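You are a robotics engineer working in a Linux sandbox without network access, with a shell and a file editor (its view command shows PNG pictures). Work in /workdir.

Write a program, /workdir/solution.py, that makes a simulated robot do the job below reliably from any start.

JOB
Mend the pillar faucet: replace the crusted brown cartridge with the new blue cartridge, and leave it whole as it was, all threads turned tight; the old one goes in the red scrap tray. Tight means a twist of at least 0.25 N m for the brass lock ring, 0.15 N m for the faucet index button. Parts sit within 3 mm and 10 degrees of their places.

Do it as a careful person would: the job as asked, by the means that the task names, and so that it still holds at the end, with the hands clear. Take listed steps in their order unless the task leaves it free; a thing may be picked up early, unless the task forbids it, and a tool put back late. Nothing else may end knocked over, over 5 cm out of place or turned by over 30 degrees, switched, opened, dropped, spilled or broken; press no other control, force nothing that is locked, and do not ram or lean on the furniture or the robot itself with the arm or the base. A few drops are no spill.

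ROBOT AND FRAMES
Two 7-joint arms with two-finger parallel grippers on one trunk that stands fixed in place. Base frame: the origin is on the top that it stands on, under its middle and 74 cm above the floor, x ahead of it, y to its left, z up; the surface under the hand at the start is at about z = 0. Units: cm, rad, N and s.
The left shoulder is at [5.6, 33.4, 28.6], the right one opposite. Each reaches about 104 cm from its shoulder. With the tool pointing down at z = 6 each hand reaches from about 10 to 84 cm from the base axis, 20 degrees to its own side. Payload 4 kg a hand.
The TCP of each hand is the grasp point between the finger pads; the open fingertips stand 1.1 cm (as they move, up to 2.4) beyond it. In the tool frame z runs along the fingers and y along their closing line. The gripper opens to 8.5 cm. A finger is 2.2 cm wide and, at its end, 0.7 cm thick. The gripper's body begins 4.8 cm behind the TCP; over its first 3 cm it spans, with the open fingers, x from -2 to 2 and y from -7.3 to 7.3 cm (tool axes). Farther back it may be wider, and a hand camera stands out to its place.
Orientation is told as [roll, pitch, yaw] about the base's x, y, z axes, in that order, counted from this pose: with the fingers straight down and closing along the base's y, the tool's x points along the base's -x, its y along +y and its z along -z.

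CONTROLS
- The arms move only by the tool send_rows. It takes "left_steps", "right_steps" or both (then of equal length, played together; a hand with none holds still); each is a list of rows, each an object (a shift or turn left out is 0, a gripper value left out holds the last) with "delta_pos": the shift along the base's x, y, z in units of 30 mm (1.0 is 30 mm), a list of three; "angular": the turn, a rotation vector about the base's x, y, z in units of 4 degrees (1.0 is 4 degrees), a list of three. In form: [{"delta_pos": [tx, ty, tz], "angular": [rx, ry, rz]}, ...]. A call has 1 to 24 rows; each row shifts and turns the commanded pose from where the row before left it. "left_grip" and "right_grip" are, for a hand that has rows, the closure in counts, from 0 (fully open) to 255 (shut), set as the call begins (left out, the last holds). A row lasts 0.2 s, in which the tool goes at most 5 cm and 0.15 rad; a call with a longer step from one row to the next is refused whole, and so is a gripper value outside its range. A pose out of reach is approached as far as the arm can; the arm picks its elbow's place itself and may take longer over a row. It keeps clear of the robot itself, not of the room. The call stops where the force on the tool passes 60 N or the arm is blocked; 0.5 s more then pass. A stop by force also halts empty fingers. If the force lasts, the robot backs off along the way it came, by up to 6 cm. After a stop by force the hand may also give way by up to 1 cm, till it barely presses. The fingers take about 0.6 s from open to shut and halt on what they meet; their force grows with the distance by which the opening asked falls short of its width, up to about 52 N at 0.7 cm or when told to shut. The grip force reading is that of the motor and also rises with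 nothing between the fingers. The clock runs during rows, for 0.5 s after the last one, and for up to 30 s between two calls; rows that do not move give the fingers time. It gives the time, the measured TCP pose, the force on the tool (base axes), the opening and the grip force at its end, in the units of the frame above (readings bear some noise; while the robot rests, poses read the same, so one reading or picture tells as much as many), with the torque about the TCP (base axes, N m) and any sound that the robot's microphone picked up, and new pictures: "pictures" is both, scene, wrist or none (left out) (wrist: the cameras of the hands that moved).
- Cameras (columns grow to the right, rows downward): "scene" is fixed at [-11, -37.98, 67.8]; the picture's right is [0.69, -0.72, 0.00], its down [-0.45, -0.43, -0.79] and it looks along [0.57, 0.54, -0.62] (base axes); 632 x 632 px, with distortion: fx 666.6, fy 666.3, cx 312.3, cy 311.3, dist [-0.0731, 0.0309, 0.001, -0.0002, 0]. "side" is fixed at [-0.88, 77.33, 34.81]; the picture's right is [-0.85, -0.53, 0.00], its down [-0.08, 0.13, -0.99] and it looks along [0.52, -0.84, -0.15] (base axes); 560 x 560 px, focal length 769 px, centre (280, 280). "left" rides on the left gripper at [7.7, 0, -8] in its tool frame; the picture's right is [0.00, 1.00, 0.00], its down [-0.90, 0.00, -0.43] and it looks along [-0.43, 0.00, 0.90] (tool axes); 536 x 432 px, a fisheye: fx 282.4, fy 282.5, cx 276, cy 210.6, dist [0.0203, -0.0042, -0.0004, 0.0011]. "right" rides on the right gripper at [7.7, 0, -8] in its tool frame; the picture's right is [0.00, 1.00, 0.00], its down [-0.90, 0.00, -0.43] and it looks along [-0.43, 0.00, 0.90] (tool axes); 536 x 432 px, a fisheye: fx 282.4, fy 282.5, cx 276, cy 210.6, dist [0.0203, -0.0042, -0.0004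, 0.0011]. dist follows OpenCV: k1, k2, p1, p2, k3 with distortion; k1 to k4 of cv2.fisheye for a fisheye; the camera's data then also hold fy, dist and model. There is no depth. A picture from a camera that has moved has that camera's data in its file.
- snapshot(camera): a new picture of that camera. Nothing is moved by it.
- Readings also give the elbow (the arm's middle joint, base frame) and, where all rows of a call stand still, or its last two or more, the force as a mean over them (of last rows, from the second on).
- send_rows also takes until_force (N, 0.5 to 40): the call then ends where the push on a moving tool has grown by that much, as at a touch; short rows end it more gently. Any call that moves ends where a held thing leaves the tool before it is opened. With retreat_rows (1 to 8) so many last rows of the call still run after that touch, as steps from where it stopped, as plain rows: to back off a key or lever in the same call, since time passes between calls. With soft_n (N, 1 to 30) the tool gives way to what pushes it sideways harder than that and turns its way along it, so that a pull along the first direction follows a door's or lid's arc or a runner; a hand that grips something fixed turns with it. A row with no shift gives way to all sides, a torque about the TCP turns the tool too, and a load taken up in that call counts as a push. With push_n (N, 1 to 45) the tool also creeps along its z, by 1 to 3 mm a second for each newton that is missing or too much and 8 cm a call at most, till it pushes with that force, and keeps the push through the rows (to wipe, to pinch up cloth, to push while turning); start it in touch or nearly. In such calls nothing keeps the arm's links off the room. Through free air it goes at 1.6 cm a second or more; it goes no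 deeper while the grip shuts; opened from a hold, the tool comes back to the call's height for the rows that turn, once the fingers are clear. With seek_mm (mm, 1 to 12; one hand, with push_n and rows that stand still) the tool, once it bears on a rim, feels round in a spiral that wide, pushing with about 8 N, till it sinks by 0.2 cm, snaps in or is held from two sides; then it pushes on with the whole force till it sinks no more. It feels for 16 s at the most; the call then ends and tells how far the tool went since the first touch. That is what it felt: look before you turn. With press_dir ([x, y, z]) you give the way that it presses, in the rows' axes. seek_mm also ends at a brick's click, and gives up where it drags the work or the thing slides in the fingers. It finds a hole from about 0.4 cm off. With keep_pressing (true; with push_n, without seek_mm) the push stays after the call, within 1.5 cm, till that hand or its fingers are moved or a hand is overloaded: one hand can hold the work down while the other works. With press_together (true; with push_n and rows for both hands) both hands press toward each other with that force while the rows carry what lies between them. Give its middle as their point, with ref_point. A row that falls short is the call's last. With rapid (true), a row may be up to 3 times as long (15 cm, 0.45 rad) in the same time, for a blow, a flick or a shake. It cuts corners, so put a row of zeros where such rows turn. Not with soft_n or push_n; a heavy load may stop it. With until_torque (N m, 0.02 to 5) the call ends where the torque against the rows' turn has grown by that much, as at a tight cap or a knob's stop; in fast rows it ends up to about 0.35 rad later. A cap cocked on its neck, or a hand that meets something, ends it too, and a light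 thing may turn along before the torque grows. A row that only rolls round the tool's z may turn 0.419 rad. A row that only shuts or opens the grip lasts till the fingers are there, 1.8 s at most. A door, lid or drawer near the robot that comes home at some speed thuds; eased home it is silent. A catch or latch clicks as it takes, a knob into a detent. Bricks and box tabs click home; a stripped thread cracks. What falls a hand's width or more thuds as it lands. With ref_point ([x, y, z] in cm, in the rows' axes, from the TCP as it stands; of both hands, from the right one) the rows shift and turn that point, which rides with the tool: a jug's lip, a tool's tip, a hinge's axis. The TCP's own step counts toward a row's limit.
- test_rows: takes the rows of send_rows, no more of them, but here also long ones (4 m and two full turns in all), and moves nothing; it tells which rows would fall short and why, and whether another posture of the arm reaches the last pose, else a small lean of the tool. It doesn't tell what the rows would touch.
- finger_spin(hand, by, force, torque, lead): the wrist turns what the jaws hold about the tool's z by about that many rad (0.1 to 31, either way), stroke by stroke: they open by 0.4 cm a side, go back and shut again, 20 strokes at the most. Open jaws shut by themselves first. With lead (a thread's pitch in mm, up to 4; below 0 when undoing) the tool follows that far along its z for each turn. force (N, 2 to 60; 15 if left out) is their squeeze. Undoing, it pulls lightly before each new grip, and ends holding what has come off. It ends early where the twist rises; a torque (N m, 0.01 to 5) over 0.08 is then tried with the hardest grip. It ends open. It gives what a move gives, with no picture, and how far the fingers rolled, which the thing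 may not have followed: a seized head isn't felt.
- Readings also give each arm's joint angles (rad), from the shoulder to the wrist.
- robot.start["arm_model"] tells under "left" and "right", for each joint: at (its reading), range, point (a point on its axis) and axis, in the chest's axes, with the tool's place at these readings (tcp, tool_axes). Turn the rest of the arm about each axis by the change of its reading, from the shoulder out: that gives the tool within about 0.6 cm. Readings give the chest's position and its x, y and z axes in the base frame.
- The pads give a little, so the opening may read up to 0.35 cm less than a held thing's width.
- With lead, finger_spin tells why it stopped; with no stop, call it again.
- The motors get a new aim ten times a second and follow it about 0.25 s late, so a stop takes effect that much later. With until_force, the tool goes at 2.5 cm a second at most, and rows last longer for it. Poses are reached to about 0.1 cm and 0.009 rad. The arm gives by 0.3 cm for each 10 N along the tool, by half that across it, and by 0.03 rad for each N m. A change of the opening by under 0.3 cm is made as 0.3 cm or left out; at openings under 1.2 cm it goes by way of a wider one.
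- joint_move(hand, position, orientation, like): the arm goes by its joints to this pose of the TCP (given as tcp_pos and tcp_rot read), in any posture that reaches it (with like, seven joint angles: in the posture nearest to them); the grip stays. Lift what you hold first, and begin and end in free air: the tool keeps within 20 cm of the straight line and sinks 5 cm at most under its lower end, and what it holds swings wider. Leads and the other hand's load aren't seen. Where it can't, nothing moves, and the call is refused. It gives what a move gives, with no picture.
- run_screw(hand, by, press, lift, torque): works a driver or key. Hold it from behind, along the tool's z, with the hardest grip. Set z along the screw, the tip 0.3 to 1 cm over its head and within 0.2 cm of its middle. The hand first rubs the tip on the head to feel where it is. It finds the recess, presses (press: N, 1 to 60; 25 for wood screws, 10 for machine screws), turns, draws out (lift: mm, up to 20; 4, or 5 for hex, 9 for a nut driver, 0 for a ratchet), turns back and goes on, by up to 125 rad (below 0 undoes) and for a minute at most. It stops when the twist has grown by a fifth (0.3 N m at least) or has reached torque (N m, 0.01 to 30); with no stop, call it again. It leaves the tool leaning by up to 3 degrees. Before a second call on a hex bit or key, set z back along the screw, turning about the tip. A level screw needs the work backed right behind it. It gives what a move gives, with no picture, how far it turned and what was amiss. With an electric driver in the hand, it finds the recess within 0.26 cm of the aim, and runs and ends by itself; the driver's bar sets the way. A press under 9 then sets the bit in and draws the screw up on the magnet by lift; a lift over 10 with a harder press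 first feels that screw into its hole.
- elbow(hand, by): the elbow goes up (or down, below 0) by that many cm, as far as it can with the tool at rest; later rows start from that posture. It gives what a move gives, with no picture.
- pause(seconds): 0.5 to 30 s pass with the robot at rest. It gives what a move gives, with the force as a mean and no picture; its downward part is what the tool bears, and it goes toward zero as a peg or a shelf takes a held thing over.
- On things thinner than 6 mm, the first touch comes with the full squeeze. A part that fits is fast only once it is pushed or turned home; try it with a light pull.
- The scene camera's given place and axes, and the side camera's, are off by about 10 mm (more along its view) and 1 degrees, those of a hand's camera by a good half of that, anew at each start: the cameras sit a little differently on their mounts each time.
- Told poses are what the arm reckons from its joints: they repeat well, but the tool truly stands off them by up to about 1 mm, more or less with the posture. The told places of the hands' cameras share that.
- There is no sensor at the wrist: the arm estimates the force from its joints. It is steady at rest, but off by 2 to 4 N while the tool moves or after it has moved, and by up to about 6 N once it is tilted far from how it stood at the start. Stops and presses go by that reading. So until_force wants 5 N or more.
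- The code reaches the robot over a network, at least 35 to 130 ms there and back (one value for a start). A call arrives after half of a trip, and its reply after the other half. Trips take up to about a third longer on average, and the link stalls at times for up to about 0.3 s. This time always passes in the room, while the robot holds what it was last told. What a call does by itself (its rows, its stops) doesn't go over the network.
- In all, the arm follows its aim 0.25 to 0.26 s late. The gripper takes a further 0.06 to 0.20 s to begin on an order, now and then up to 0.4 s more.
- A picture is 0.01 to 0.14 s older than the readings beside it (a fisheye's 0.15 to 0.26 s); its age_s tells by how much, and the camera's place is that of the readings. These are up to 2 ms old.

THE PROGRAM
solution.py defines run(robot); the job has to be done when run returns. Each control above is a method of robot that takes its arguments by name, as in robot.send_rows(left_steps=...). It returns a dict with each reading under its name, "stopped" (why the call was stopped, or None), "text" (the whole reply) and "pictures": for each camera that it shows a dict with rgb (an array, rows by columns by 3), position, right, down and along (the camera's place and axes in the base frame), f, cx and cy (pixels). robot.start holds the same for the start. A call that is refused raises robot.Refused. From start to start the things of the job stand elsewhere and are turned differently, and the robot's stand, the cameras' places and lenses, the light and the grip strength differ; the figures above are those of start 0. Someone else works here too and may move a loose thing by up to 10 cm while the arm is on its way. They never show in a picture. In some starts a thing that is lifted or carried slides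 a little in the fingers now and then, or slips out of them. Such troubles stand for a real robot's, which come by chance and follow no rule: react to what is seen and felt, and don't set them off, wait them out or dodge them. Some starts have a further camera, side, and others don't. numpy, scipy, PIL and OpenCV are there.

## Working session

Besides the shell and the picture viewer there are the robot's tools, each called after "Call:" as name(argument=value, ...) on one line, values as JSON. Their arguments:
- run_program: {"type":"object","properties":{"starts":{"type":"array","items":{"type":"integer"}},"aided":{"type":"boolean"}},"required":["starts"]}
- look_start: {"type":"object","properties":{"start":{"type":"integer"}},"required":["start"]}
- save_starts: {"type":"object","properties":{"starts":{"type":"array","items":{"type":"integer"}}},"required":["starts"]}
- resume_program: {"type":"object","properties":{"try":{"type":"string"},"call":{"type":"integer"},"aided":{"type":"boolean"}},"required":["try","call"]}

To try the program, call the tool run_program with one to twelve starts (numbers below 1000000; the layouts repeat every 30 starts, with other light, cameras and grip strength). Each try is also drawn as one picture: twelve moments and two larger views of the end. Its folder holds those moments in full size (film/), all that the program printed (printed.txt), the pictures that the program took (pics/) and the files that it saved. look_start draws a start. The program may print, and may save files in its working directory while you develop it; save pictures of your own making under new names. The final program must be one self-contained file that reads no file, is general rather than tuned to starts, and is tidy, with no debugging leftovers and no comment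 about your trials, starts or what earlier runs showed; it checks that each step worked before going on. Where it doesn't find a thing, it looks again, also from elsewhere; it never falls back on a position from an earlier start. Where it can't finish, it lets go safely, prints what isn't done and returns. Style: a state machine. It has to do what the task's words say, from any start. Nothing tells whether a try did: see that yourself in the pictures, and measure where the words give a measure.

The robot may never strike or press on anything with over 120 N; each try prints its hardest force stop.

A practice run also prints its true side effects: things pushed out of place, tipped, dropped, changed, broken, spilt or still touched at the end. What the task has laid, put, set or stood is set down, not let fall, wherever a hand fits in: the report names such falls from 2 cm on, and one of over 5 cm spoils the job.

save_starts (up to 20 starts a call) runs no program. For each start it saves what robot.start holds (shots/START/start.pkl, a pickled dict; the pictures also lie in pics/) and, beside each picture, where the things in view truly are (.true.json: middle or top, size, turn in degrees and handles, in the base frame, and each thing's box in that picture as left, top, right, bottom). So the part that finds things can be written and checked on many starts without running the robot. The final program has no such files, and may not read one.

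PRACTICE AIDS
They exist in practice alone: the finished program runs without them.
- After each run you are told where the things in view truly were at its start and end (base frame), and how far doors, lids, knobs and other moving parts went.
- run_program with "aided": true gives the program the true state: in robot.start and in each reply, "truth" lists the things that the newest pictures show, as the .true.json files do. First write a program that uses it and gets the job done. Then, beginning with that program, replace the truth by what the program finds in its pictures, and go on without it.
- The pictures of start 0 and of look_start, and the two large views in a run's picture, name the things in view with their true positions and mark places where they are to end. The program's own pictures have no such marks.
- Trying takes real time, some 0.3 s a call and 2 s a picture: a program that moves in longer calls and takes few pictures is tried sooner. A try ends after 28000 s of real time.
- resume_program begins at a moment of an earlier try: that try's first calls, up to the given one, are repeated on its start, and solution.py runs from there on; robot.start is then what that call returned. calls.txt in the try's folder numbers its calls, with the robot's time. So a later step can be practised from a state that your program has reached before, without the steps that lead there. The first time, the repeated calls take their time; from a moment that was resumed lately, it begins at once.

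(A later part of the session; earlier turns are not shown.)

```bash
cd /workdir && cat src/e_job.py | head -420
```

```text
# ---------------------------------------------------------------------------- job

HELPER_REST = (36.0, 60.0, 36.0)
HELPER_POSTURE = (-1.47, 0.93, -1.96, 1.42, 0.94, 1.97, 1.93)
HELPER_YAWS = np.arange(3, 8) * math.pi / 6
HOLDING_SPOT, HOLDING_LEAN = (5.0, -3.4), 0.6   # of the left fingertips on the block
WORK_POSTURE = (0.91, 0.4, -0.22, 1.32, 0.09, 1.43, 2.01)
LOOKOUTS = [((29.0, 8.0, 32.0), 0.0), ((33.0, -6.0, 30.0), -0.6), ((31.0, 20.0, 30.0), 0.3), ((27.0, 6.0, 32.0), -2.6)]
MEETING = np.array([37.0, 0.0, 33.0])
POINTING_LEFT = np.array([math.pi / 2, 0.0, 0.0])
TAKE_OFF_ORDER = ('button', 'handle', 'shroud', 'ring', 'old')
FIT_ORDER = ('new', 'ring', 'shroud', 'handle', 'button')
TIGHT_FITS = {'shroud': 2.0, 'old': 3.2}    # how far they are pulled
STROKE = 2.0
TIGHTENING_TURN = 0.17
MOST_SLIDE = 1.1    # of a part in the fingers
GRIP_ANGLES = {'handle': math.pi / 4 + np.arange(4) * math.pi / 2, 'new': np.arange(4) * math.pi / 2}
MOST_TRIES = 8      # of one state with one part


class State(Enum):
    SURVEY = auto()         # find the faucet, calibrate the camera on it, find the other things
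    TAKE_OFF = auto()       # unscrew or pull the part off the faucet
    PUT_AWAY = auto()       # stand the held part on the board, the old cartridge in the tray
    PICK = auto()           # take the part from where it stands
    PLACE = auto()          # lower the held part onto the faucet
    FASTEN = auto()         # screw or press it home and check that
    RECOVER = auto()        # after trouble: get the hands free
    LOCATE = auto()         # search for the part and see which way up it is
    PICK_FALLEN = auto()    # take a part that lies on its side or head
    HAND_OVER = auto()      # pass it to the left hand
    STAND_UP = auto()       # the left hand stands it on its foot
    FINISH = auto()
    GIVE_UP = auto()


class Job:
    """The state machine. Each state's method returns the next state; trouble leads to RECOVER."""

    def __init__(self, robot):
        self.arm, self.helper = Arm(robot, 'right'), Arm(robot, 'left')
        self.eye, self.bench = Eye(self.arm), Bench()
        self.to_take_off, self.to_fit = list(TAKE_OFF_ORDER), list(FIT_ORDER)
        self.loosened = set()           # threaded parts that may sit on the faucet without being screwed on
        self.held_yaw = 0.0             # of the hand against the held part
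        self.held_offset = np.zeros(3)  # of the TCP from the place under the held part
        self.begin_part()

    def begin_part(self):
        self.history, self.trouble = [], 'no step gets further'
        self.fallen = False             # the part is not on its foot
        self.bench.barred = []
        self.bench.mounted = self.to_take_off[1:] or [name for name in FIT_ORDER if name not in self.to_fit]

    def run(self):
        state = State.SURVEY
        while state:
            self.eye.tag = f'{state.name.lower()}_{self.name}'; LOG('==', self.eye.tag)  # DEV
            self.history.append(state)
            try:
                state = getattr(self, state.name.lower())()
            except Trouble as trouble:
                LOG('!!', state.name, self.name, trouble); 'test' in str(trouble) or print('!!', state.name, self.name, str(trouble)[:40])  # DEV
                state, self.trouble = State.RECOVER, trouble
                if isinstance(trouble, Barred):
                    self.bench.barred.append(Pose(*trouble.place))
            if self.history.count(state) >= MOST_TRIES:
                state = State.GIVE_UP

    @property
    def name(self):
        """The part in hand or next in turn."""
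        return next(iter(self.to_take_off + self.to_fit), None)

    @property
    def part(self):
        return PARTS[self.name]

    @property
    def round_grip(self):
        """How the part is held where its turn doesn't matter."""
        return BY_COLLAR if self.name in CARTRIDGES else self.part

    def next_part(self):
        (self.to_take_off or self.to_fit).pop(0)
        self.begin_part()
        return State.TAKE_OFF if self.to_take_off else State.PICK if self.to_fit else State.FINISH

    # ------------------------------------------------------------------------ moving and looking

    def travel(self, target, yaw, lean=UPRIGHT, opening=None):
        """Goes up, over and down; near the robot or the leaflet it turns the hand over the board's middle."""
        arm = self.arm
        level = arm.aim[2]
        if distance(arm.aim, target) > 2.0 or abs(yaw - arm.yaw) > 0.2:
            level = max(TRAVEL_HEIGHT, target[2])
            if arm.aim[2] < level - 0.1:
                arm.reach(at(arm.aim, level))
            if not self.bench.way_is_clear(Pose(arm.aim[:2], arm.yaw), Pose(target[:2], yaw)):
                arm.reach(at(self.bench.board.xy, level))
                arm.reach(arm.aim, yaw, lean)
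        arm.reach(at(target, max(level, target[2])), yaw, lean, opening=opening)
        if target[2] < level - 0.1:
            arm.reach(target, step=0.5, until_force=15.0)

    def lookouts(self):
        """Views of the whole bench, each from another place."""
        for place, yaw in LOOKOUTS:
            self.arm.reach(at(self.arm.aim, max(self.arm.aim[2], TRAVEL_HEIGHT)))
            self.arm.reach(place, yaw, UPRIGHT)
            yield self.eye.look()

    def views_around(self, xy, height, options):
        """Views from over one place, at yaws that lie well apart among the options."""
        yaws = [min(options, key=lambda yaw: abs(yaw - self.arm.yaw), default=free_yaw(xy))]
        for _ in range(4):
            apart = [min(abs(wrap(yaw - taken)) for taken in yaws) for yaw in options]
            if max(apart, default=0.0) > 0.7:
                yaws.append(options[int(np.argmax(apart))])
        for yaw in sorted(yaws, reverse=True):
            self.travel(at(xy, height), yaw)
            yield self.eye.look()

    def look_for(self, what, find, views=()):
        """The first pose that find gives, from these views and then from the lookouts."""
        for view in chain(views, self.lookouts()):
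            pose = find(view)
            if pose:
                return pose
        raise Trouble(f'the {what} is not to be seen')

    def find_tray(self, view):
        return MARKS['tray'].find(view, BOARD_TOP, Pose(view.place[:2]), 30.0)

    def keep_track(self, view):
        """Takes in where the things that stand in the hand's way are now."""
        bench = self.bench
        bench.tray = MARKS['tray'].find(view, BOARD_TOP, bench.tray, 12.0, swing=0.7) or bench.tray
        if 'old' not in self.to_take_off:
            bench.loose['old'] = bench.tray
        if 'new' in bench.loose:
            bench.loose['new'] = find_part(view, bench, 'new', bench.loose['new'], 12.0) or bench.loose['new']

    def confirm(self, view, pose, reach=1.5):
        """The loose part's exact pose, which has to be near the given one. The nearer, the less of it need show."""
        look = f'fallen {self.name}' if self.fallen else self.name
        seen = find_part(view, self.bench, look, pose, reach) or find_part(view, self.bench, look, pose, 0.6, slack=0.15)
        if seen is None:
            raise Trouble(f'the {self.part.label} is no longer where it was')
        self.bench.loose[self.name] = seen
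        LOG('   seen', self.name, np.round(seen.xy, 2), round(math.degrees(seen.yaw) - 180, 1))  # DEV
        return seen

    def over_faucet(self, turn=None, opening=None):
        """Brings the hand over the pillar and measures the faucet anew. turn: of the hand against the spout."""
        bench, mark = self.bench, MARKS['faucet']

        def yaw():
            middle = free_yaw(bench.faucet.xy)
            return middle if turn is None else middle + wrap(bench.faucet.yaw + turn - middle)
        for _ in range(4):
            last = bench.faucet
            self.travel(at(last.xy, TRAVEL_HEIGHT), yaw(), opening=opening)
            view = self.eye.look()
            bench.faucet = (mark.find(view, BOARD_TOP, last, 1.0, swing=0.06)
                            or self.look_for('faucet', lambda seen: mark.find(seen, BOARD_TOP, last, 14.0, swing=1.0), [view]))
            LOG('   faucet', np.round(bench.faucet.xy, 2), round(math.degrees(bench.faucet.yaw) - 180, 1))  # DEV
            if distance(bench.faucet.xy, self.arm.aim) < 1.0 and abs(bench.faucet.yaw - last.yaw) < 0.1:
                return bench.faucet.xy, yaw()
        raise Trouble('the faucet does not stay in its place')

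    def approach_faucet(self):
        """Brings the empty hand over the faucet, turned so that the fingers fit the part on it."""
        spout = self.bench.faucet.yaw
        turn = min(GRIP_ANGLES.get(self.name, [-0.25 - spout]), key=lambda angle: abs(wrap(spout + angle + 0.6)))
        xy, yaw = self.over_faucet(None if self.part.pitch else turn, self.part.opening)
        self.arm.move(at(xy, TRAVEL_HEIGHT), yaw)

    def close_in(self, target, yaw=None):
        """Lowers the open fingers round a part, feeling for anything in their way."""
        arm = self.arm
        arm.move(at(target, arm.aim[2]), yaw)
        over = at(target, min(target[2] + 1.2, arm.aim[2]))
        if not arm.touch_down(over[2], force=12.0, step=0.5):
            arm.settle(over)
            if not arm.touch_down(target[2], force=10.0, step=0.35) or arm.pos[2] < target[2] + 0.85:
                return
        raise Barred(f'the fingers do not get round the {self.part.label}', target, arm.yaw)

    def set_down(self, arm, target, opening):
        """Stands the held part on what is under it, lets go and rises clear of it."""
        arm.reach(target + 1.3 * UP, step=0.5, until_force=15.0)
        if not arm.touch_down(target[2] - 1.2):
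            raise Trouble(f'there is nothing under the {self.part.label}')
        arm.set_fingers(opening)
        self.bench.loose[self.name] = Pose(target[:2] - self.held_offset[:2], arm.yaw - self.held_yaw)
        arm.move(at(arm.aim, self.bench.floor(target[:2]) + self.part.height + 4.0), step=2.0)

    def park_helper(self):
        helper = self.helper
        if distance(helper.aim, HELPER_REST) < 1.0:
            return
        back = helper.aim - 12.0 * np.any(helper.lean) * helper.aim_axes[:, 2]
        if not (helper.move(back, step=2.0) and helper.move(at(back, max(back[2], MEETING[2]))) and helper.move(HELPER_REST, lean=UPRIGHT)):
            raise Trouble('the left hand does not get out of the way')
        if helper.read('elbow')[1] < 55.0:
            helper.take_posture(HELPER_REST, 1.0, HELPER_POSTURE)

    # ------------------------------------------------------------------------ taking apart

    def survey(self):
        arm, bench = self.arm, self.bench
        self.park_helper()
        arm.take_posture(*LOOKOUTS[0], WORK_POSTURE)
        views = []

        def find_faucet(view):
            views[:] = [view]
            return find_whole_faucet(view, arm.pos[:2])
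        faucet = self.look_for('faucet', find_faucet)
        for turn in (2.2, 0.75, -0.75, -2.2):
            arm.reach(at(faucet.xy, TRAVEL_HEIGHT), free_yaw(faucet.xy) + turn)
            views.append(self.eye.look())
        bench.faucet = self.eye.calibrate(views, faucet)
        bench.board = self.look_for('board', lambda view: MARKS['board'].find(view, 0.0, Pose(faucet.xy, math.pi / 2), 22.0), views[:1])
        bench.tray = self.look_for('tray', self.find_tray, views)
        bench.loose['new'] = self.look_for('new cartridge', lambda view: find_part(view, bench, 'new', Pose(view.place[:2]), 30.0), views)
        return State.TAKE_OFF

    def take_off(self):
        arm, part = self.arm, self.part
        self.approach_faucet()
        self.close_in(at(self.bench.faucet.xy, part.seat + part.hold))
        if self.name in TIGHT_FITS and len(self.bench.barred) < 3:
            self.hold_down()
        arm.seize(part)
        self.held_yaw, self.held_offset = arm.yaw - self.bench.faucet.yaw, part.hold * UP
        if part.pitch:
            self.unscrew()
        else:
            self.pull_off()
        if not arm.move(at(arm.aim, TRAVEL_HEIGHT), step=1.5):
            raise Trouble(f'the {part.label} does not come up')
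        self.park_helper()
        return State.PUT_AWAY

    def hold_down(self):
        """The left fingertips press on the block beside the spout, so that a pull does not lift the faucet."""
        helper, bench = self.helper, self.bench
        tips = at(bench.faucet.place(HOLDING_SPOT), BLOCK_TOP + 1.5)
        yaws = [bench.faucet.yaw + math.pi - aside for aside in (0.9, 1.15, 0.65, 1.45)]
        yaw = max(yaws, key=lambda yaw: min(bench.clearance(tips[:2], tips[2] + TCP_TO_TIPS, yaw, 0.0, lean=tipped(yaw, -HOLDING_LEAN)), 0.8))
        lean = tipped(yaw, -HOLDING_LEAN)
        along = tool_axes(yaw, lean)[:, 2]
        target = tips - TCP_TO_TIPS * along
        LOG('   hold', [round(float(bench.clearance(tips[:2], tips[2] + TCP_TO_TIPS, y, 0.0, lean=tipped(y, -HOLDING_LEAN))), 1) for y in yaws])  # DEV
        helper.reach(helper.aim, yaw, opening=0.0)
        helper.reach(target - 14.0 * along, yaw, lean)
        helper.reach(target, step=0.5, until_force=15.0)
        unloaded = helper.push
        if not (helper.touch_down(target[2] - 2.0) and helper.rise(-0.7, step=0.15, rest=2) and helper.push - unloaded > 12.0):
            raise Barred('the left hand does not get to hold the block down', target, yaw)
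        self.eye.look()  # DEV

    def unscrew(self):
        """Turns in strokes, following the thread, until a light pull lifts the part."""
        arm, part = self.arm, self.part
        middle, done = arm.yaw, 0.0
        free_height = part.seat + part.hold + THREAD_TURNS * part.pitch + 0.05
        self.held_yaw += TIGHTENING_TURN    # it is to go on that far short of the turn that it has now
        arm.move(yaw=middle + 0.24, step=0.06, rest=2)
        while done < 2 * math.pi * (THREAD_TURNS + 2.5):
            stroke = middle + STROKE - arm.yaw
            climb = np.clip(free_height - arm.aim[2], 0.0, part.pitch * stroke / (2 * math.pi))
            start = arm.yaw
            arm.move(arm.aim + climb * UP, middle + STROKE)
            done += arm.yaw - start
            if done > 2 * math.pi * THREAD_TURNS + 0.3 or self.name in self.loosened:
                before = arm.push
                self.loosened.add(self.name)
                arm.rise(0.4, step=0.2, rest=2)
                if before - arm.push < 6.0:
                    return
                self.loosened.discard(self.name)
                arm.rise(-0.4)
            arm.set_fingers(part.width + 1.1)
            self.held_yaw += middle - STROKE - arm.yaw
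            arm.move(yaw=middle - STROKE)
            arm.seize(part)
        raise Trouble(f'the {part.label} does not come off')

    def pull_off(self):
        """Pulls the part slowly out of its fit. If the load stays, it has not come free."""
        arm = self.arm
        start, unloaded = arm.aim, arm.push
        for _ in range(4):  # DEV
            arm.rise(TIGHT_FITS.get(self.name, 0.8) / 4, step=0.08, rest=2); LOG('      left', self.helper.reply['left_contact_force'], arm.reply['left_contact_force'], arm.reply['left_tcp_pos'])  # DEV
        arm.move(start + TIGHT_FITS.get(self.name, 0.8) * UP, step=0.08, rest=2)
        if unloaded - arm.push > 10.0:
            arm.move(start, step=0.15, until_force=25.0)
            raise Trouble(f'the {self.part.label} is stuck')

    def put_away(self):
        arm, bench, name, part = self.arm, self.bench, self.name, self.part
        scrap, leaning = name == 'old' and not self.fallen, np.any(arm.lean)
        yaws = [arm.yaw] if leaning else ALL_YAWS
        for _ in range(4):
            xy = bench.tray_spot() if scrap else bench.free_spot(name, yaws, arm.lean)
            target = at(xy, bench.floor(xy)) + self.held_offset
            yaw = arm.yaw if leaning else bench.best_yaw(xy, target[2], yaws, part.opening, name)
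            self.travel(at(target, TRAVEL_HEIGHT), yaw, arm.lean)
            view = self.eye.look()
            if scrap:
                bench.tray = self.look_for('tray', self.find_tray, [view])
            self.keep_track(view)
            if distance(bench.tray_spot(), xy) < 1.0 if scrap else bench.spot_scores(xy, name, [yaw], arm.lean, slack=0.65) > -np.inf:
                break
        else:
            raise Trouble(f'the place for the {part.label} does not stay free')
        self.set_down(arm, target, max(part.opening, arm.width + 1.0))
        self.eye.look()  # DEV
        return State.LOCATE if self.fallen else self.next_part() if self.to_take_off else State.PICK

    # ------------------------------------------------------------------------ putting together

    def pick(self):
        arm, bench, name, part = self.arm, self.bench, self.name, self.part
        view = self.look_down_on(bench.loose[name].xy)
        self.keep_track(view)
        pose = self.confirm(view, bench.loose[name], 2.5)
        if np.any(lean_to_reach(pose.xy)):
            return self.fetch(pose)
        floor = bench.floor(pose.xy)
        hover = floor + part.height + 4.0
        if name == 'new':
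            pose = self.study_cartridge(pose, hover)
            if pose is None:
                return self.fetch(bench.loose[name])
        angles = [angle for angle in GRIP_ANGLES.get(name, ALL_YAWS) if within_range(bench.faucet.xy, [bench.faucet.yaw + angle])]
        yaw = bench.best_yaw(pose.xy, floor + part.hold, pose.yaw + np.array(angles), part.opening, name)
        if bench.clearance(pose.xy, floor + part.hold, yaw, part.opening, name) < 0.1 and self.history[-2:-1] != [State.PUT_AWAY]:
            return self.fetch(pose)
        self.travel(at(pose.xy, hover), yaw, opening=part.opening)
        seen = self.confirm(self.eye.look(), pose)
        self.held_yaw, self.held_offset = yaw - pose.yaw, part.hold * UP
        self.close_in(at((pose if name == 'new' else seen).xy, floor + part.hold), seen.yaw + self.held_yaw)
        self.take(part)
        return State.PUT_AWAY if self.to_take_off else State.PLACE

    def look_down_on(self, xy):
        lean = lean_to_reach(xy)
        yaw = free_yaw(xy) if np.any(lean) else self.bench.best_yaw(xy, TRAVEL_HEIGHT, ALL_YAWS, 8.5)
        self.travel(at(xy, TRAVEL_HEIGHT), yaw, lean, self.part.opening)
        return self.eye.look()

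    def study_cartridge(self, pose, hover):
        """The new cartridge's place and turn, from the sides that there is room on; None if they don't tell."""
        options = self.bench.open_yaws(pose.xy, hover, self.part.opening, 'new')
        if len(options) < 5:
            return None
        views, places = zip(*((view, self.confirm(view, pose).xy) for view in self.views_around(pose.xy, hover, options)))
        pose = self.bench.loose['new'] = Pose(cross_bearings(views, places))
        yaw = cartridge_yaw(views, pose.xy, self.bench.floor(pose.xy))
        return None if yaw is None else Pose(pose.xy, yaw)

    def fetch(self, pose):
        """Takes a part from a far or narrow place, to stand it in a better one."""
        grip, floor = self.round_grip, self.bench.floor(pose.xy)
        yaw, lean = free_yaw(pose.xy), lean_to_reach(pose.xy)
        if not np.any(lean):
            yaw, lean = self.bench.best_lean(pose.xy, floor + grip.hold, grip.opening, self.name)
        tips = (grip.hold - TCP_TO_TIPS + FINGER_HALF_WIDTH * np.linalg.norm(lean)) * UP
        self.held_yaw, self.held_offset = yaw - pose.yaw, tips - TCP_TO_TIPS * tool_axes(yaw, lean)[:, 2]
        self.travel(at(pose.xy + self.held_offset[:2], floor + grip.height + 4.0), yaw, lean, grip.opening)
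        self.close_in(at(self.confirm(self.eye.look(), pose).xy, floor) + self.held_offset)
        self.take(grip, tolerance=2.2 if self.name == 'handle' else 0.3)
        return State.PUT_AWAY

    def take(self, grip, tolerance=0.3):
        self.arm.seize(grip, tolerance)
        del self.bench.loose[self.name]
        self.arm.rise(3.0, step=1.0)

    def place(self):
        arm, name, part = self.arm, self.name, self.part
        xy, yaw = self.over_faucet(self.held_yaw)
        over = at(xy, (NECK_TOP if name == 'new' else STUD_TOP) + part.hold + 0.8)
        if not arm.move(over, yaw, step=2.0):
            raise Trouble('the way down is blocked')
        arm.settle(over)
        rests = part.seat + part.hold + {'new': 2.3, 'shroud': 0.15}.get(name, THREAD_TURNS * part.pitch)
        slack = 0.25 if name == 'button' else 0.7
        self.loosened.add(name)
        arm.touch_down(rests - 0.6, force=10.0 if name == 'shroud' else 7.0)
        LOG('   rests', name, round(arm.pos[2] - rests, 2))  # DEV
        if arm.pos[2] > rests + slack:
            self.eye.look()  # DEV
            arm.play([STILL] * 3, push_n=12, seek_mm=4)
            arm.aim_at_measured()
        if arm.pos[2] > rests + (slack if name == 'new' else MOST_SLIDE):
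            raise Trouble(f'the {part.label} does not go on')
        if arm.pos[2] > rests + slack:      # it is on, but has slid down in the fingers
            arm.set_fingers(part.opening)
            arm.aim_at_measured()
            arm.settle(at(xy, rests))
        elif name == 'new':
            arm.touch_down(part.seat + part.hold - 0.6, force=36.0)
            arm.move(at(arm.aim, arm.pos[2]))
            if arm.pos[2] > part.seat + part.hold + 1.2:
                raise Trouble('the new cartridge does not go in')
        return State.FASTEN

    def fasten(self):
        arm, name, part = self.arm, self.name, self.part
        if part.pitch:
            self.screw_on()
        arm.set_fingers(part.opening)
        proud = self.feel_top()
```

```bash
cd /workdir && cat src/e_job.py | tail -n +421
```

```text
        if proud > {'new': -0.4, 'shroud': -0.4, 'handle': 0.15}.get(name, math.inf):
            self.press()
            proud = self.feel_top()
        arm.move(at(arm.aim, TRAVEL_HEIGHT), step=2.0)
        self.eye.look()  # DEV
        if not -0.4 < proud < (0.4 if name == 'new' else 0.27):
            raise Trouble(f'the {part.label} is not seated')
        return self.next_part()

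    def feel_top(self):
        """Touches the part's upper face with the fingertips and tells how far it stands over its place."""
        arm, part = self.arm, self.part
        home = part.seat + part.face + TCP_TO_TIPS
        arm.move(at(arm.aim, max(arm.aim[2], home + 1.5)), step=2.0)
        if abs(arm.width - part.straddle) > 0.3:
            arm.set_fingers(part.straddle)
        arm.touch_down(home - 0.7, step=0.12)
        LOG('   proud', self.name, round(arm.pos[2] - home, 2))  # DEV
        return arm.pos[2] - home

    def press(self):
        """Presses harder and harder with the fingertips, until the part snaps in or takes a firm push."""
        arm = self.arm
        arm.sounds = ''
        for _ in range(14):
            if not arm.rise(-0.3, rest=2) or 'snap' in arm.sounds or arm.push > 46.0:
                return

    def screw_on(self):
        """Runs the part down its thread with a light grip, then tightens it with a hard one."""
        arm, part = self.arm, self.part
        middle, left = free_yaw(arm.aim), 2 * math.pi * THREAD_TURNS
        self.loosened.discard(self.name)
        while left > 1.0:
            arm.set_fingers(part.width - 0.35)
            start = arm.yaw
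            by = np.clip(start - (middle - STROKE), 0.0, left - 0.9)
            if not arm.move(arm.aim - part.pitch * by / (2 * math.pi) * UP, start - by) and start - arm.yaw < 0.2:
                raise Trouble(f'the {part.label} does not turn')
            left -= start - arm.yaw
            arm.set_fingers(part.width + 1.1)
            height = part.seat + part.hold + part.pitch * left / (2 * math.pi)
            if abs(arm.aim[2] - height) > 0.15:
                arm.move(at(arm.aim, height))
            arm.move(yaw=middle + (STROKE if left > 1.0 else 1.0))
        for _ in range(8):
            if self.tighten(middle - 1.0) > 0.8 * part.twist:
                return
            arm.move(yaw=middle + 1.0)
        raise Trouble(f'the {part.label} does not get tight')

    def tighten(self, last_yaw):
        """One hard stroke. Tells the twist at its end: how far the torque falls as the fingers open."""
        arm, part = self.arm, self.part
        arm.seize(part)
        arm.rest()
        zero = arm.twist
        row = (-part.pitch * 0.07 / (2 * math.pi) * UP, -0.07 * UP)
        arm.play([row] * int((arm.yaw - last_yaw) / 0.07), until_torque=0.22)
        arm.aim_at_measured()
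        arm.move(rest=2)
        for _ in range(8):
            if arm.twist - zero > part.twist + 0.04:
                break
            arm.move(yaw=arm.yaw - 0.04, rest=2)
        loaded = arm.twist
        arm.set_fingers(part.width + 1.1)
        arm.rest()
        LOG('   twist', self.name, round(loaded - arm.twist, 2))  # DEV
        return loaded - arm.twist

    # ------------------------------------------------------------------------ trouble

    def recover(self):
        arm, helper, bench = self.arm, self.helper, self.bench
        failed = next(state for state in reversed(self.history) if state is not State.RECOVER)
        if failed in (State.SURVEY, State.FINISH):
            arm.move(at(arm.aim, max(arm.aim[2], 28.0)))
            return failed
        if helper.holding:
            return State.STAND_UP
        self.eye.look()  # DEV
        if failed in (State.HAND_OVER, State.STAND_UP):
            bench.loose.setdefault(self.name, Pose((helper if failed is State.STAND_UP else arm).pos[:2]))
            helper.set_fingers(self.round_grip.opening)
            self.park_helper()
            arm.reach(MEETING, lean=UPRIGHT)
        lifted = failed not in (State.TAKE_OFF, State.FASTEN) or arm.aim[2] > TRAVEL_HEIGHT - 0.5
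        carrying = arm.holding and lifted
        if not carrying:
            arm.set_fingers(max(self.part.opening, BY_BODY.opening if self.fallen else 0.0))
        self.park_helper()
        arm.move(at(arm.aim, max(arm.aim[2], TRAVEL_HEIGHT)), step=0.3 if carrying and failed is State.PLACE else 1.5)
        arm.aim_at_measured()
        return State.PUT_AWAY if carrying else State.TAKE_OFF if failed is State.FASTEN else State.LOCATE

    def locate(self):
        """Searches round the part's last place, then all over the bench. What is found nowhere is on the faucet."""
        arm, bench, name = self.arm, self.bench, self.name
        last = bench.loose.setdefault(name, Pose(arm.pos[:2]))
        vantage = bench.vantage(last.xy)
        self.travel(at(vantage, TRAVEL_HEIGHT), bench.best_yaw(vantage, TRAVEL_HEIGHT, ALL_YAWS, 8.5), opening=self.part.opening)
        searches = chain([(self.eye.look(), last, 13.0)], ((view, Pose(view.place[:2]), 30.0) for view in self.lookouts()))
        examined = []
        for view, near, reach in searches:
            for guess in filter(None, (find_part(view, bench, look, near, reach, examined) for look in LOOKS[name])):
                vantage = bench.vantage(guess.xy)
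                views = list(self.views_around(vantage, TRAVEL_HEIGHT, bench.open_yaws(vantage, TRAVEL_HEIGHT, 6.8)))
                for look in LOOKS[name]:
                    pose = agreed_pose(views, bench, look, guess)
                    if pose:
                        bench.loose[name], self.fallen = pose, look != name
                        LOG('   located', look, np.round(pose.xy, 2), round(math.degrees(pose.yaw)))  # DEV
                        return State.PICK_FALLEN if self.fallen else State.PICK
                examined.append(guess.xy)
        del bench.loose[name]
        self.fallen = False
        if self.to_take_off or self.part.pitch:
            return State.TAKE_OFF
        self.approach_faucet()
        return State.FASTEN

    def pick_fallen(self):
        """A cartridge is taken across its body, a part that stands on its head by its rim."""
        bench, name = self.bench, self.name
        pose, grip, yaws = bench.loose[name], self.part, ALL_YAWS
        xy = pose.xy
        if name in CARTRIDGES:
            xy, grip, yaws = pose.place((BODY_MIDDLE - COLLAR_MIDDLE, 0.0)), BY_BODY, [pose.yaw, pose.yaw + math.pi]
        target = at(xy, bench.floor(xy) + grip.hold)
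        yaw = bench.best_yaw(xy, target[2], yaws, grip.opening, name)
        if name not in CARTRIDGES and (np.any(lean_to_reach(xy)) or bench.clearance(xy, target[2], yaw, grip.opening, name) < 0.0):
            return self.fetch(pose)
        self.travel(at(xy, TRAVEL_HEIGHT), yaw, opening=grip.opening)
        self.confirm(self.eye.look(), pose, 0.8)
        self.held_yaw, self.held_offset = yaw - pose.yaw, grip.hold * UP
        try:
            self.close_in(target)
        except Barred:
            if name == 'old' and bench.floor(xy) == TRAY_FLOOR:
                return self.next_part()     # it lies against the tray's wall, but in the tray
            if name in CARTRIDGES:
                self.roll_clear(xy)
            raise
        self.take(grip)
        return State.HAND_OVER

    def roll_clear(self, xy):
        """A finger that has come down on the block or the tray pushes the lying cartridge away from it."""
        arm = self.arm
        ways = [side * heading(arm.yaw + math.pi / 2) for side in (-1, 1)]
        way = max(ways, key=lambda way: min(gap for _, gap in self.bench.gaps(xy + 4.0 * way, self.name)))
        arm.move(at(arm.aim, arm.pos[2] + 0.25))
        arm.move(arm.aim + at(3.0 * way, 0.0), step=0.3, until_force=12.0)

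    def hand_over(self):
        """The right hand turns the part's top to the left; the left fingers take it between the right ones."""
        arm, helper, part, grip = self.arm, self.helper, self.part, self.round_grip
        if self.name in CARTRIDGES:
            yaw, lean = within_range(MEETING, [math.pi / 2 + self.held_yaw])[0], UPRIGHT
            foot = MEETING - BODY_MIDDLE * LEFT - (BY_BODY.hold - BODY_RADIUS) * UP
        else:
            yaw, lean = -math.pi, POINTING_LEFT
            foot = MEETING + (part.hold - part.height) * LEFT
        arm.reach(at(arm.aim, TRAVEL_HEIGHT))
        arm.reach(MEETING, yaw)
        arm.reach(MEETING, yaw, lean)
        arm.settle(MEETING)
        target = foot + grip.hold * LEFT
        helper.reach(target + 25.0 * LEFT, 1.5 * math.pi)
        helper.reach(target + 6.0 * LEFT, lean=-POINTING_LEFT, opening=grip.opening)
        helper.settle(target + 6.0 * LEFT)
        self.eye.look()  # DEV
        if not helper.move(target, step=0.5, rest=2, until_force=12.0):
            raise Trouble(f'the left fingers do not get round the {part.label}')
        helper.seize(grip)
        self.eye.look()  # DEV
        return State.STAND_UP

    def stand_up(self):
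        arm, helper, bench, grip = self.arm, self.helper, self.bench, self.round_grip
        arm.set_fingers(max(grip.opening, BY_BODY.opening))
        arm.move(arm.aim - 8.0 * LEFT, step=2.0)
        arm.reach(MEETING - 45.0 * LEFT, lean=UPRIGHT)
        helper.reach(at(helper.aim, MEETING[2]), lean=UPRIGHT)
        xy = bench.free_spot(self.name, HELPER_YAWS, hand='left')
        self.held_offset = grip.hold * UP
        target = at(xy, bench.floor(xy)) + self.held_offset
        helper.reach(helper.aim, max(HELPER_YAWS, key=lambda yaw: bench.clearance(xy, target[2], yaw, grip.opening, self.name)))
        helper.reach(at(xy, TRAVEL_HEIGHT + 4.0))
        self.set_down(helper, target, grip.opening)
        self.park_helper()
        arm.reach(MEETING, free_yaw(MEETING))
        return State.LOCATE

    # ------------------------------------------------------------------------ end

    def finish(self):
        self.travel(at(self.bench.faucet.xy, 30.0), -0.3, opening=8.5)
        self.eye.look()  # DEV

    def give_up(self):
        for arm in (self.helper, self.arm):
            try:
                if arm.holding:
                    arm.move(lean=UPRIGHT)
                    arm.touch_down(2.0, step=0.5)
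                arm.set_fingers(min(arm.width + 1.5, 8.5))
                arm.move(at(arm.aim, max(arm.aim[2], 28.0)), step=1.5)
            except Trouble as trouble:
                print(f'The {arm.hand} hand may not be clear: {trouble}.')
        self.eye.look()  # DEV
        undone = ([f'take off the {PARTS[name].label}' for name in self.to_take_off]
                  + [f'fit the {PARTS[name].label}' for name in self.to_fit])
        print(f'Stopped because {self.trouble}. Not done: {", ".join(undone) or "move the hand away"}.')


def run(robot):
    try:  # DEV
        Job(robot).run()  # DEV
    except Exception as e:  # DEV
        LOG(traceback.format_exc()); print('CRASH', repr(e))  # DEV
    return  # DEV
    Job(robot).run()
```

```bash
cd /workdir && cat src/d_room.py src/c_sight.py
```

```text
# ---------------------------------------------------------------------------- room to work

ALL_YAWS = np.arange(12) * math.pi / 6
FINE_YAWS = np.arange(24) * math.pi / 12
ROBOT_POSTS = [((0.0, 0.0), 7.0), (SHOULDERS['left'], 8.0), (SHOULDERS['right'], 8.0)]
LEAFLET_STEPS = [(5.0, 1.5), (12.0, 4.0), (28.0, 8.0)]     # it leans back: height, distance behind the board


@dataclass
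class Pose:
    xy: np.ndarray
    yaw: float = 0.0

    def place(self, points):
        return self.xy + turned(points, self.yaw)

    def local(self, points):
        return turned(np.asarray(points) - self.xy, -self.yaw)


def box_distance(points, half):
    """Signed distance of points from a rectangle round the origin."""
    over = np.abs(points) - half
    return np.linalg.norm(np.maximum(over, 0), axis=-1) + np.minimum(over.max(axis=-1), 0)


def hand_shape(opening):
    """The hand as upright cylinders: (toward the camera, sideways, lower end over the fingertips, radius)."""
    shape = [(7.7, 0.0, 7.9, 2.8), (0.0, 0.0, 9.9, 4.5), (4.5, 0.0, 10.4, 2.5), (0.0, 0.0, 25.0, 4.5)]
    for side in (-1, 1):
        shape += [(along, side * (opening / 2 + 0.5), 0.0, 0.75) for along in (-0.55, 0.55)]
        shape += [(0.0, side * (opening / 2 + 1.4), 3.6, 1.5),
                  (0.0, side * (opening / 4 + 3.3), 6.4, 2.0), (0.0, side * 2.0, 6.9, 2.0)]
    return np.array(shape)


class Bench:
    """Where things were last seen. The faucet's yaw is that of its spout, the board's that of its length."""

    def __init__(self):
        self.board = self.faucet = self.tray = None
        self.loose = {}
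        self.mounted = []   # parts on the faucet, but for the one in turn
        self.barred = []    # poses that the hand could not take

    def off_block(self, points):
        return box_distance(self.faucet.local(points) - (BLOCK_SHIFT, 0.0), BLOCK_HALF)

    def floor(self, xy):
        """Height of the surface on which a thing at this place stands."""
        if self.off_block(xy) < 0:
            return BLOCK_TOP
        if self.tray and box_distance(self.tray.local(xy), TRAY_HALF) < 0:
            return TRAY_FLOOR
        return BOARD_TOP if box_distance(self.board.local(xy), BOARD_HALF) < 0 else 0.0

    def gaps(self, points, without=None):
        """For each obstacle, its top and the distance of the points from it."""
        from_pillar = distance(points, self.faucet.xy)
        found = [(PARTS[name].seat + PARTS[name].height, from_pillar - (0.7 if name in CARTRIDGES else PARTS[name].radius))
                 for name in self.mounted]
        found += [(NECK_TOP, from_pillar - 2.8),
                  (SPOUT_TOP, box_distance(self.faucet.local(points) - (5.0, 0.0), (5.0, 1.2))),
                  (BLOCK_TOP, self.off_block(points))]
        found += [(top, self.board.local(points)[..., 1] + BOARD_HALF[1] + behind) for top, behind in LEAFLET_STEPS]
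        found += [(math.inf, distance(points, place) - radius) for place, radius in ROBOT_POSTS]
        if self.tray:
            found.append((TRAY_RIM, np.abs(box_distance(self.tray.local(points), TRAY_HALF))))
        return found + [(self.floor(pose.xy) + PARTS[name].height, distance(points, pose.xy) - PARTS[name].radius)
                        for name, pose in self.loose.items() if name != without]

    def clearance(self, xy, height, yaw, opening, without=None, lean=UPRIGHT):
        """Least gap between the hand and the things while its TCP comes down to this height."""
        shape = hand_shape(opening)
        ends = (Rotation.from_rotvec(lean) * Rotation.from_euler('z', yaw + math.pi)).apply(shape[:, :3])
        gaps = [np.where(height - TCP_TO_TIPS + ends[:, 2] < top + 0.3, gap - shape[:, 3], np.inf).min(axis=-1)
                for top, gap in self.gaps(np.asarray(xy)[..., None, :] + ends[:, :2], without)]
        return np.min(gaps + [distance(xy, pose.xy) - 3.0 for pose in self.barred if abs(wrap(yaw - pose.yaw)) < 0.5], axis=0)

    def way_is_clear(self, start, end):
        """Whether the hand can go straight from one pose to the other at the height of travel."""
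        return all(self.clearance(start.xy + share * (end.xy - start.xy), TRAVEL_HEIGHT,
                                  start.yaw + share * (end.yaw - start.yaw), 6.0) > -0.5 for share in np.linspace(0.05, 0.95, 19))

    def best_yaw(self, xy, height, options, opening, without=None):
        """Of the options, a yaw that leaves the hand room and has the camera toward the robot if it can."""
        return max(within_range(xy, options),
                   key=lambda yaw: min(self.clearance(xy, height, yaw, opening, without), 2.0) - 0.2 * abs(yaw + 0.5))

    def best_lean(self, xy, height, opening, without):
        """Yaw and lean for a narrow place. The hand tips toward its camera where that gives it room."""
        options = [(yaw, tipped(yaw, -angle)) for angle in (0.0, 0.25, 0.45) for yaw in within_range(xy, FINE_YAWS)]
        return max(options, key=lambda option: min(self.clearance(xy, height, option[0], opening, without, option[1]), 1.5)
                   - 1.2 * np.linalg.norm(option[1]) - 0.05 * abs(option[0] + 0.5))

    def open_yaws(self, xy, height, opening, without=None):
        """The yaws, in fine steps, at which the hand has room over this place."""
        return [yaw for yaw in within_range(xy, FINE_YAWS) if self.clearance(xy, height, yaw, opening, without) > 0.5]

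    def vantage(self, xy):
        """The nearest place toward the board's middle over which the hand can turn freely."""
        places = np.linspace(xy, self.board.xy, 20)
        return next((place for place in places if LEAST_REACH < distance(place, SHOULDERS['right']) < MOST_REACH - 1.0
                     and len(self.open_yaws(place, TRAVEL_HEIGHT, 6.8)) >= 12), places[-1])

    def spot_scores(self, spots, name, yaws, lean=UPRIGHT, hand='right', slack=0.0):
        """How good each spot is for the part to stand on and be taken from again; -inf where it can't."""
        part = PARTS[name]
        room = np.min([*(gap for _, gap in self.gaps(spots, name)), box_distance(self.tray.local(spots), TRAY_HALF)], axis=0) - part.radius
        gap = np.max([np.where((hand == 'left') | (np.abs(wrap(yaw - free_yaw(spots))) < YAW_RANGE),
                               self.clearance(spots, BOARD_TOP + part.hold, yaw, part.opening, name, lean), -np.inf)
                      for yaw in yaws], axis=0)
        if name == 'new':
            room_to_look = np.minimum(distance(spots, SHOULDERS['left']), 22.0)
        else:
            room_to_look = np.minimum(distance(spots, self.loose['new'].xy), 10.0) if 'new' in self.loose else 0.0
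        wrists = spots - WRIST_TO_TCP * tool_axes(0.0, lean)[:2, 2]
        reaches = [distance(wrists, SHOULDERS[hand]), distance(spots, SHOULDERS['right'])]
        near, far = np.min(reaches, axis=0), np.max(reaches, axis=0)
        score = (np.minimum(room, 3.2) + np.minimum(gap, 1.8) + 0.5 * room_to_look
                 - 2.0 * np.maximum(far - MOST_REACH + 2.0, 0) - 0.02 * distance(spots, self.faucet.xy))
        return np.where((room > 0.7 - slack) & (gap > 0.5 - slack) & (near > LEAST_REACH) & (far < MOST_REACH), score, -np.inf)

    def tray_spot(self):
        """The tray's middle, or a little beyond it where the arm would have to fold too far."""
        outward = self.tray.xy - SHOULDERS['right'][:2]
        return self.tray.xy + np.clip(LEAST_REACH - np.linalg.norm(outward), 0.0, 2.0) * heading(bearing(outward))

    def free_spot(self, name, yaws, lean=UPRIGHT, hand='right'):
        spots = self.board.place(np.stack(np.meshgrid(np.arange(-22.5, 23), np.arange(-9.5, 10)), axis=-1).reshape(-1, 2))
        scores = self.spot_scores(spots, name, yaws, lean, hand)
        if scores.max() == -np.inf:
            raise Trouble('there is no free place on the board')
        return spots[np.argmax(scores)]


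# ---------------------------------------------------------------------------- pictures

@dataclass
class Outline:
    """Edge points of a level shape, with unit steps from its strong to its weak side in the channel."""
    points: np.ndarray
    steps: np.ndarray
    channel: str = 'light'  # empty: any change of colour
    wall: float = 0.0   # depth of the wall under it, whose foot is the edge where it faces the camera

    def __add__(self, other):
        return Outline(np.vstack([self.points, other.points]), np.vstack([self.steps, other.steps]), self.channel)

    def __neg__(self):
        return Outline(self.points, -self.steps, self.channel)

    def at(self, pose, z, camera):
        """The points and steps in the base frame."""
        points, steps = pose.place(self.points), turned(self.steps, pose.yaw)
        facing = np.sum((camera[:2] - points) * steps, axis=1, keepdims=True) > 0
        return np.hstack([points, z - self.wall * facing]), np.hstack([steps, 0.0 * facing])


def circle(radius, count=48, **how):
    steps = np.array([heading(2 * math.pi * k / count) for k in range(count)])
    return Outline(radius * steps, steps, **how)


def rectangle(half, corner, spacing, middle=(0.0, 0.0), **how):
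    points, steps = [], []
    for side in range(4):
        out, along = heading(side * math.pi / 2), heading((side + 1) * math.pi / 2)
        length = half[(side + 1) % 2] - corner
        for place in np.linspace(-length, length, round(2 * length / spacing) + 1):
            points.append(middle + half[side % 2] * out + place * along)
            steps.append(out)
    return Outline(np.array(points), np.array(steps), **how)


def grid(middle, cells, cell):
    span = np.arange(-cells, cells + 1) * cell
    return middle + np.stack(np.meshgrid(span, span, indexing='ij'), axis=-1)


def sample(image, pixels):
    """The image's values at these (column, row) places; NaN beyond its border."""
    flat = np.asarray(pixels, np.float32).reshape(-1, pixels.shape[-2], 2)
    return cv2.remap(image, flat, None, cv2.INTER_LINEAR, borderValue=math.nan).reshape(pixels.shape[:-1])


class View:
    """A picture of the hand camera. mount is how the camera stands off its told place: shift and turn."""

    def __init__(self, picture, mount):
        self.mount = mount
        self.told_place = np.array(picture['position'], float)
        self.told_axes = Rotation.from_matrix([picture['right'], picture['down'], picture['along']]).as_matrix()
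        self.focal = np.array([picture['f'], picture['fy']])
        self.centre = np.array([picture['cx'], picture['cy']])
        self.distortion = np.array(picture['dist'], float)
        red, green, blue = np.moveaxis(cv2.GaussianBlur(picture['rgb'].astype(np.float32), (0, 0), 0.6), -1, 0)
        light = (red + green + blue) / 3
        self.channels = {'light': light, 'pale': red, 'red': red - (green + blue) / 2, 'blue': blue - red,
                         'brass': red - blue, 'olive': cv2.GaussianBlur(2 * green - red - blue, (0, 0), 0.8)}

    @property
    def place(self):
        return self.told_place + self.mount[:3] @ self.told_axes

    @property
    def axes(self):
        return Rotation.from_rotvec(self.mount[3:]).as_matrix() @ self.told_axes

    def project(self, points):
        seen = (points - self.place) @ self.axes.T
        aside = np.linalg.norm(seen[..., :2], axis=-1, keepdims=True) + 1e-9
        angle = np.arctan2(aside, seen[..., 2:])
        bent = angle * np.polyval([*self.distortion[::-1], 1.0], angle ** 2)
        return self.centre + self.focal * seen[..., :2] * bent / aside

    def values(self, channel, places, z):
        """What the picture shows at these (x, y) places and heights."""
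        x, y, z = np.broadcast_arrays(places[..., 0], places[..., 1], z)
        return sample(self.channels[channel], self.project(np.stack([x, y, z], axis=-1)))

    def tint(self, channel, places, z):
        """The strength of a colour, whatever the light."""
        return np.nan_to_num(self.values(channel, places, z) / (self.values('light', places, z) + 15))

    def search(self, outline, z, near, reach, yaws=(0.0,), cell=0.1, allowed=None):
        """The pose within reach of near at which the outline lies best on edges, and how well (0 to 1)."""
        size, cells = math.ceil(np.linalg.norm(outline.points, axis=1).max() / cell) + 1, math.ceil(reach / cell)
        places = grid(near, cells, cell)
        valid = True if allowed is None else allowed(places)
        # Slopes are complex numbers; squared, they no longer tell which side of an edge is the strong one.
        channels, power = ((outline.channel,), 1) if outline.channel else (('light', 'red', 'blue'), 2)
        light, *plans = (cv2.GaussianBlur(self.values(channel, grid(near, cells + size, cell), z), (5, 5), 1.0)
                         for channel in ('light', *channels))
        slope = sum(np.dot(np.nan_to_num(np.gradient(plan) / (light + 15)).transpose(1, 2, 0), (1, 1j)) ** power for plan in plans)
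        slope /= np.abs(slope) + 0.03 ** power
        best = None, -1.0
        for yaw in yaws:
            kernel = np.zeros((2 * size + 1, 2 * size + 1), complex)
            np.add.at(kernel, tuple(np.rint(turned(outline.points, yaw) / cell + size).astype(int).T),
                      (-turned(outline.steps, yaw) @ (1, 1j)) ** power / len(outline.points))
            fit = valid * cv2.matchTemplate(*(np.dstack([a.real, a.imag]).astype(np.float32) for a in (slope, kernel)), cv2.TM_CCORR)
            if fit.max() > best[1]:
                best = Pose(places.reshape(-1, 2)[np.argmax(fit)], yaw), float(fit.max())
        return best

    def trace(self, outline, pose, z, reach):
        """Edges within reach (pixels) of the outline: which points have one, where, and across which line."""
        points, steps = outline.at(pose, z, self.place)
        pixels = self.project(points)
        along = self.project(points + 0.01 * np.cross(UP, steps)) - pixels
        along /= np.linalg.norm(along, axis=1, keepdims=True)
        across = along[:, ::-1] * (1, -1)
        across *= np.sign(np.sum(across * (self.project(points + 0.01 * steps) - pixels), axis=1, keepdims=True))
        offsets = np.arange(-reach - 1, reach + 1.1, 0.25)
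        lines = pixels[:, None] + offsets[:, None] * across[:, None]
        values = np.mean([sample(self.channels[outline.channel], lines + side * along[:, None]) for side in (-1, 0, 1)], axis=0)
        fall = np.nan_to_num(values[:, :-6] - values[:, 6:], nan=-1.0)
        rows, peak = np.arange(len(fall)), np.argmax(fall, axis=1)
        inner = np.clip(peak, 1, fall.shape[1] - 2)
        before, top, after = (fall[rows, inner + k] for k in (-1, 0, 1))
        offset = offsets[inner + 3] + 0.125 * (before - after) / np.minimum(before - 2 * top + after, -1e-6)
        edges = pixels + np.clip(offset, -reach, reach)[:, None] * across
        found = (peak == inner) & (top > 0.09 * (sample(self.channels['light'], edges[None])[0] + 15))
        return found, edges[found], across[found]

    def misses(self, outline, pose, z, traced):
        """By how many pixels each traced edge lies beyond the outline."""
        found, edges, across = traced
        return np.sum((edges - self.project(outline.at(pose, z, self.place)[0][found])) * across, axis=1)

    def refine(self, outline, pose, z, turns=True, reaches=(4.0, 2.0)):
        """The pose that puts the outline on the edges near it, and the share of it that then lies on one."""
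        state = np.array([*pose.xy, pose.yaw, 0.0])
        for reach in reaches:
            traced = self.trace(outline, Pose(state[:2], state[2]), z, reach)
            if traced[0].sum() < 8:
                return pose, 0.0

            def residuals(s):
                return np.append(self.misses(outline, Pose(s[:2], s[2]), z, traced) - s[3],
                                 [0.3 * s[3], (0.1 if turns else 1e3) * (s[2] - pose.yaw)])
            fit = least_squares(residuals, state, loss='cauchy', f_scale=0.15 * reach + 0.1)
            state = fit.x
        self.last = state, fit.fun  # DEV
        return Pose(state[:2], state[2]), float(np.sum(np.abs(fit.fun[:-2]) < 0.8) / len(outline.points))
```

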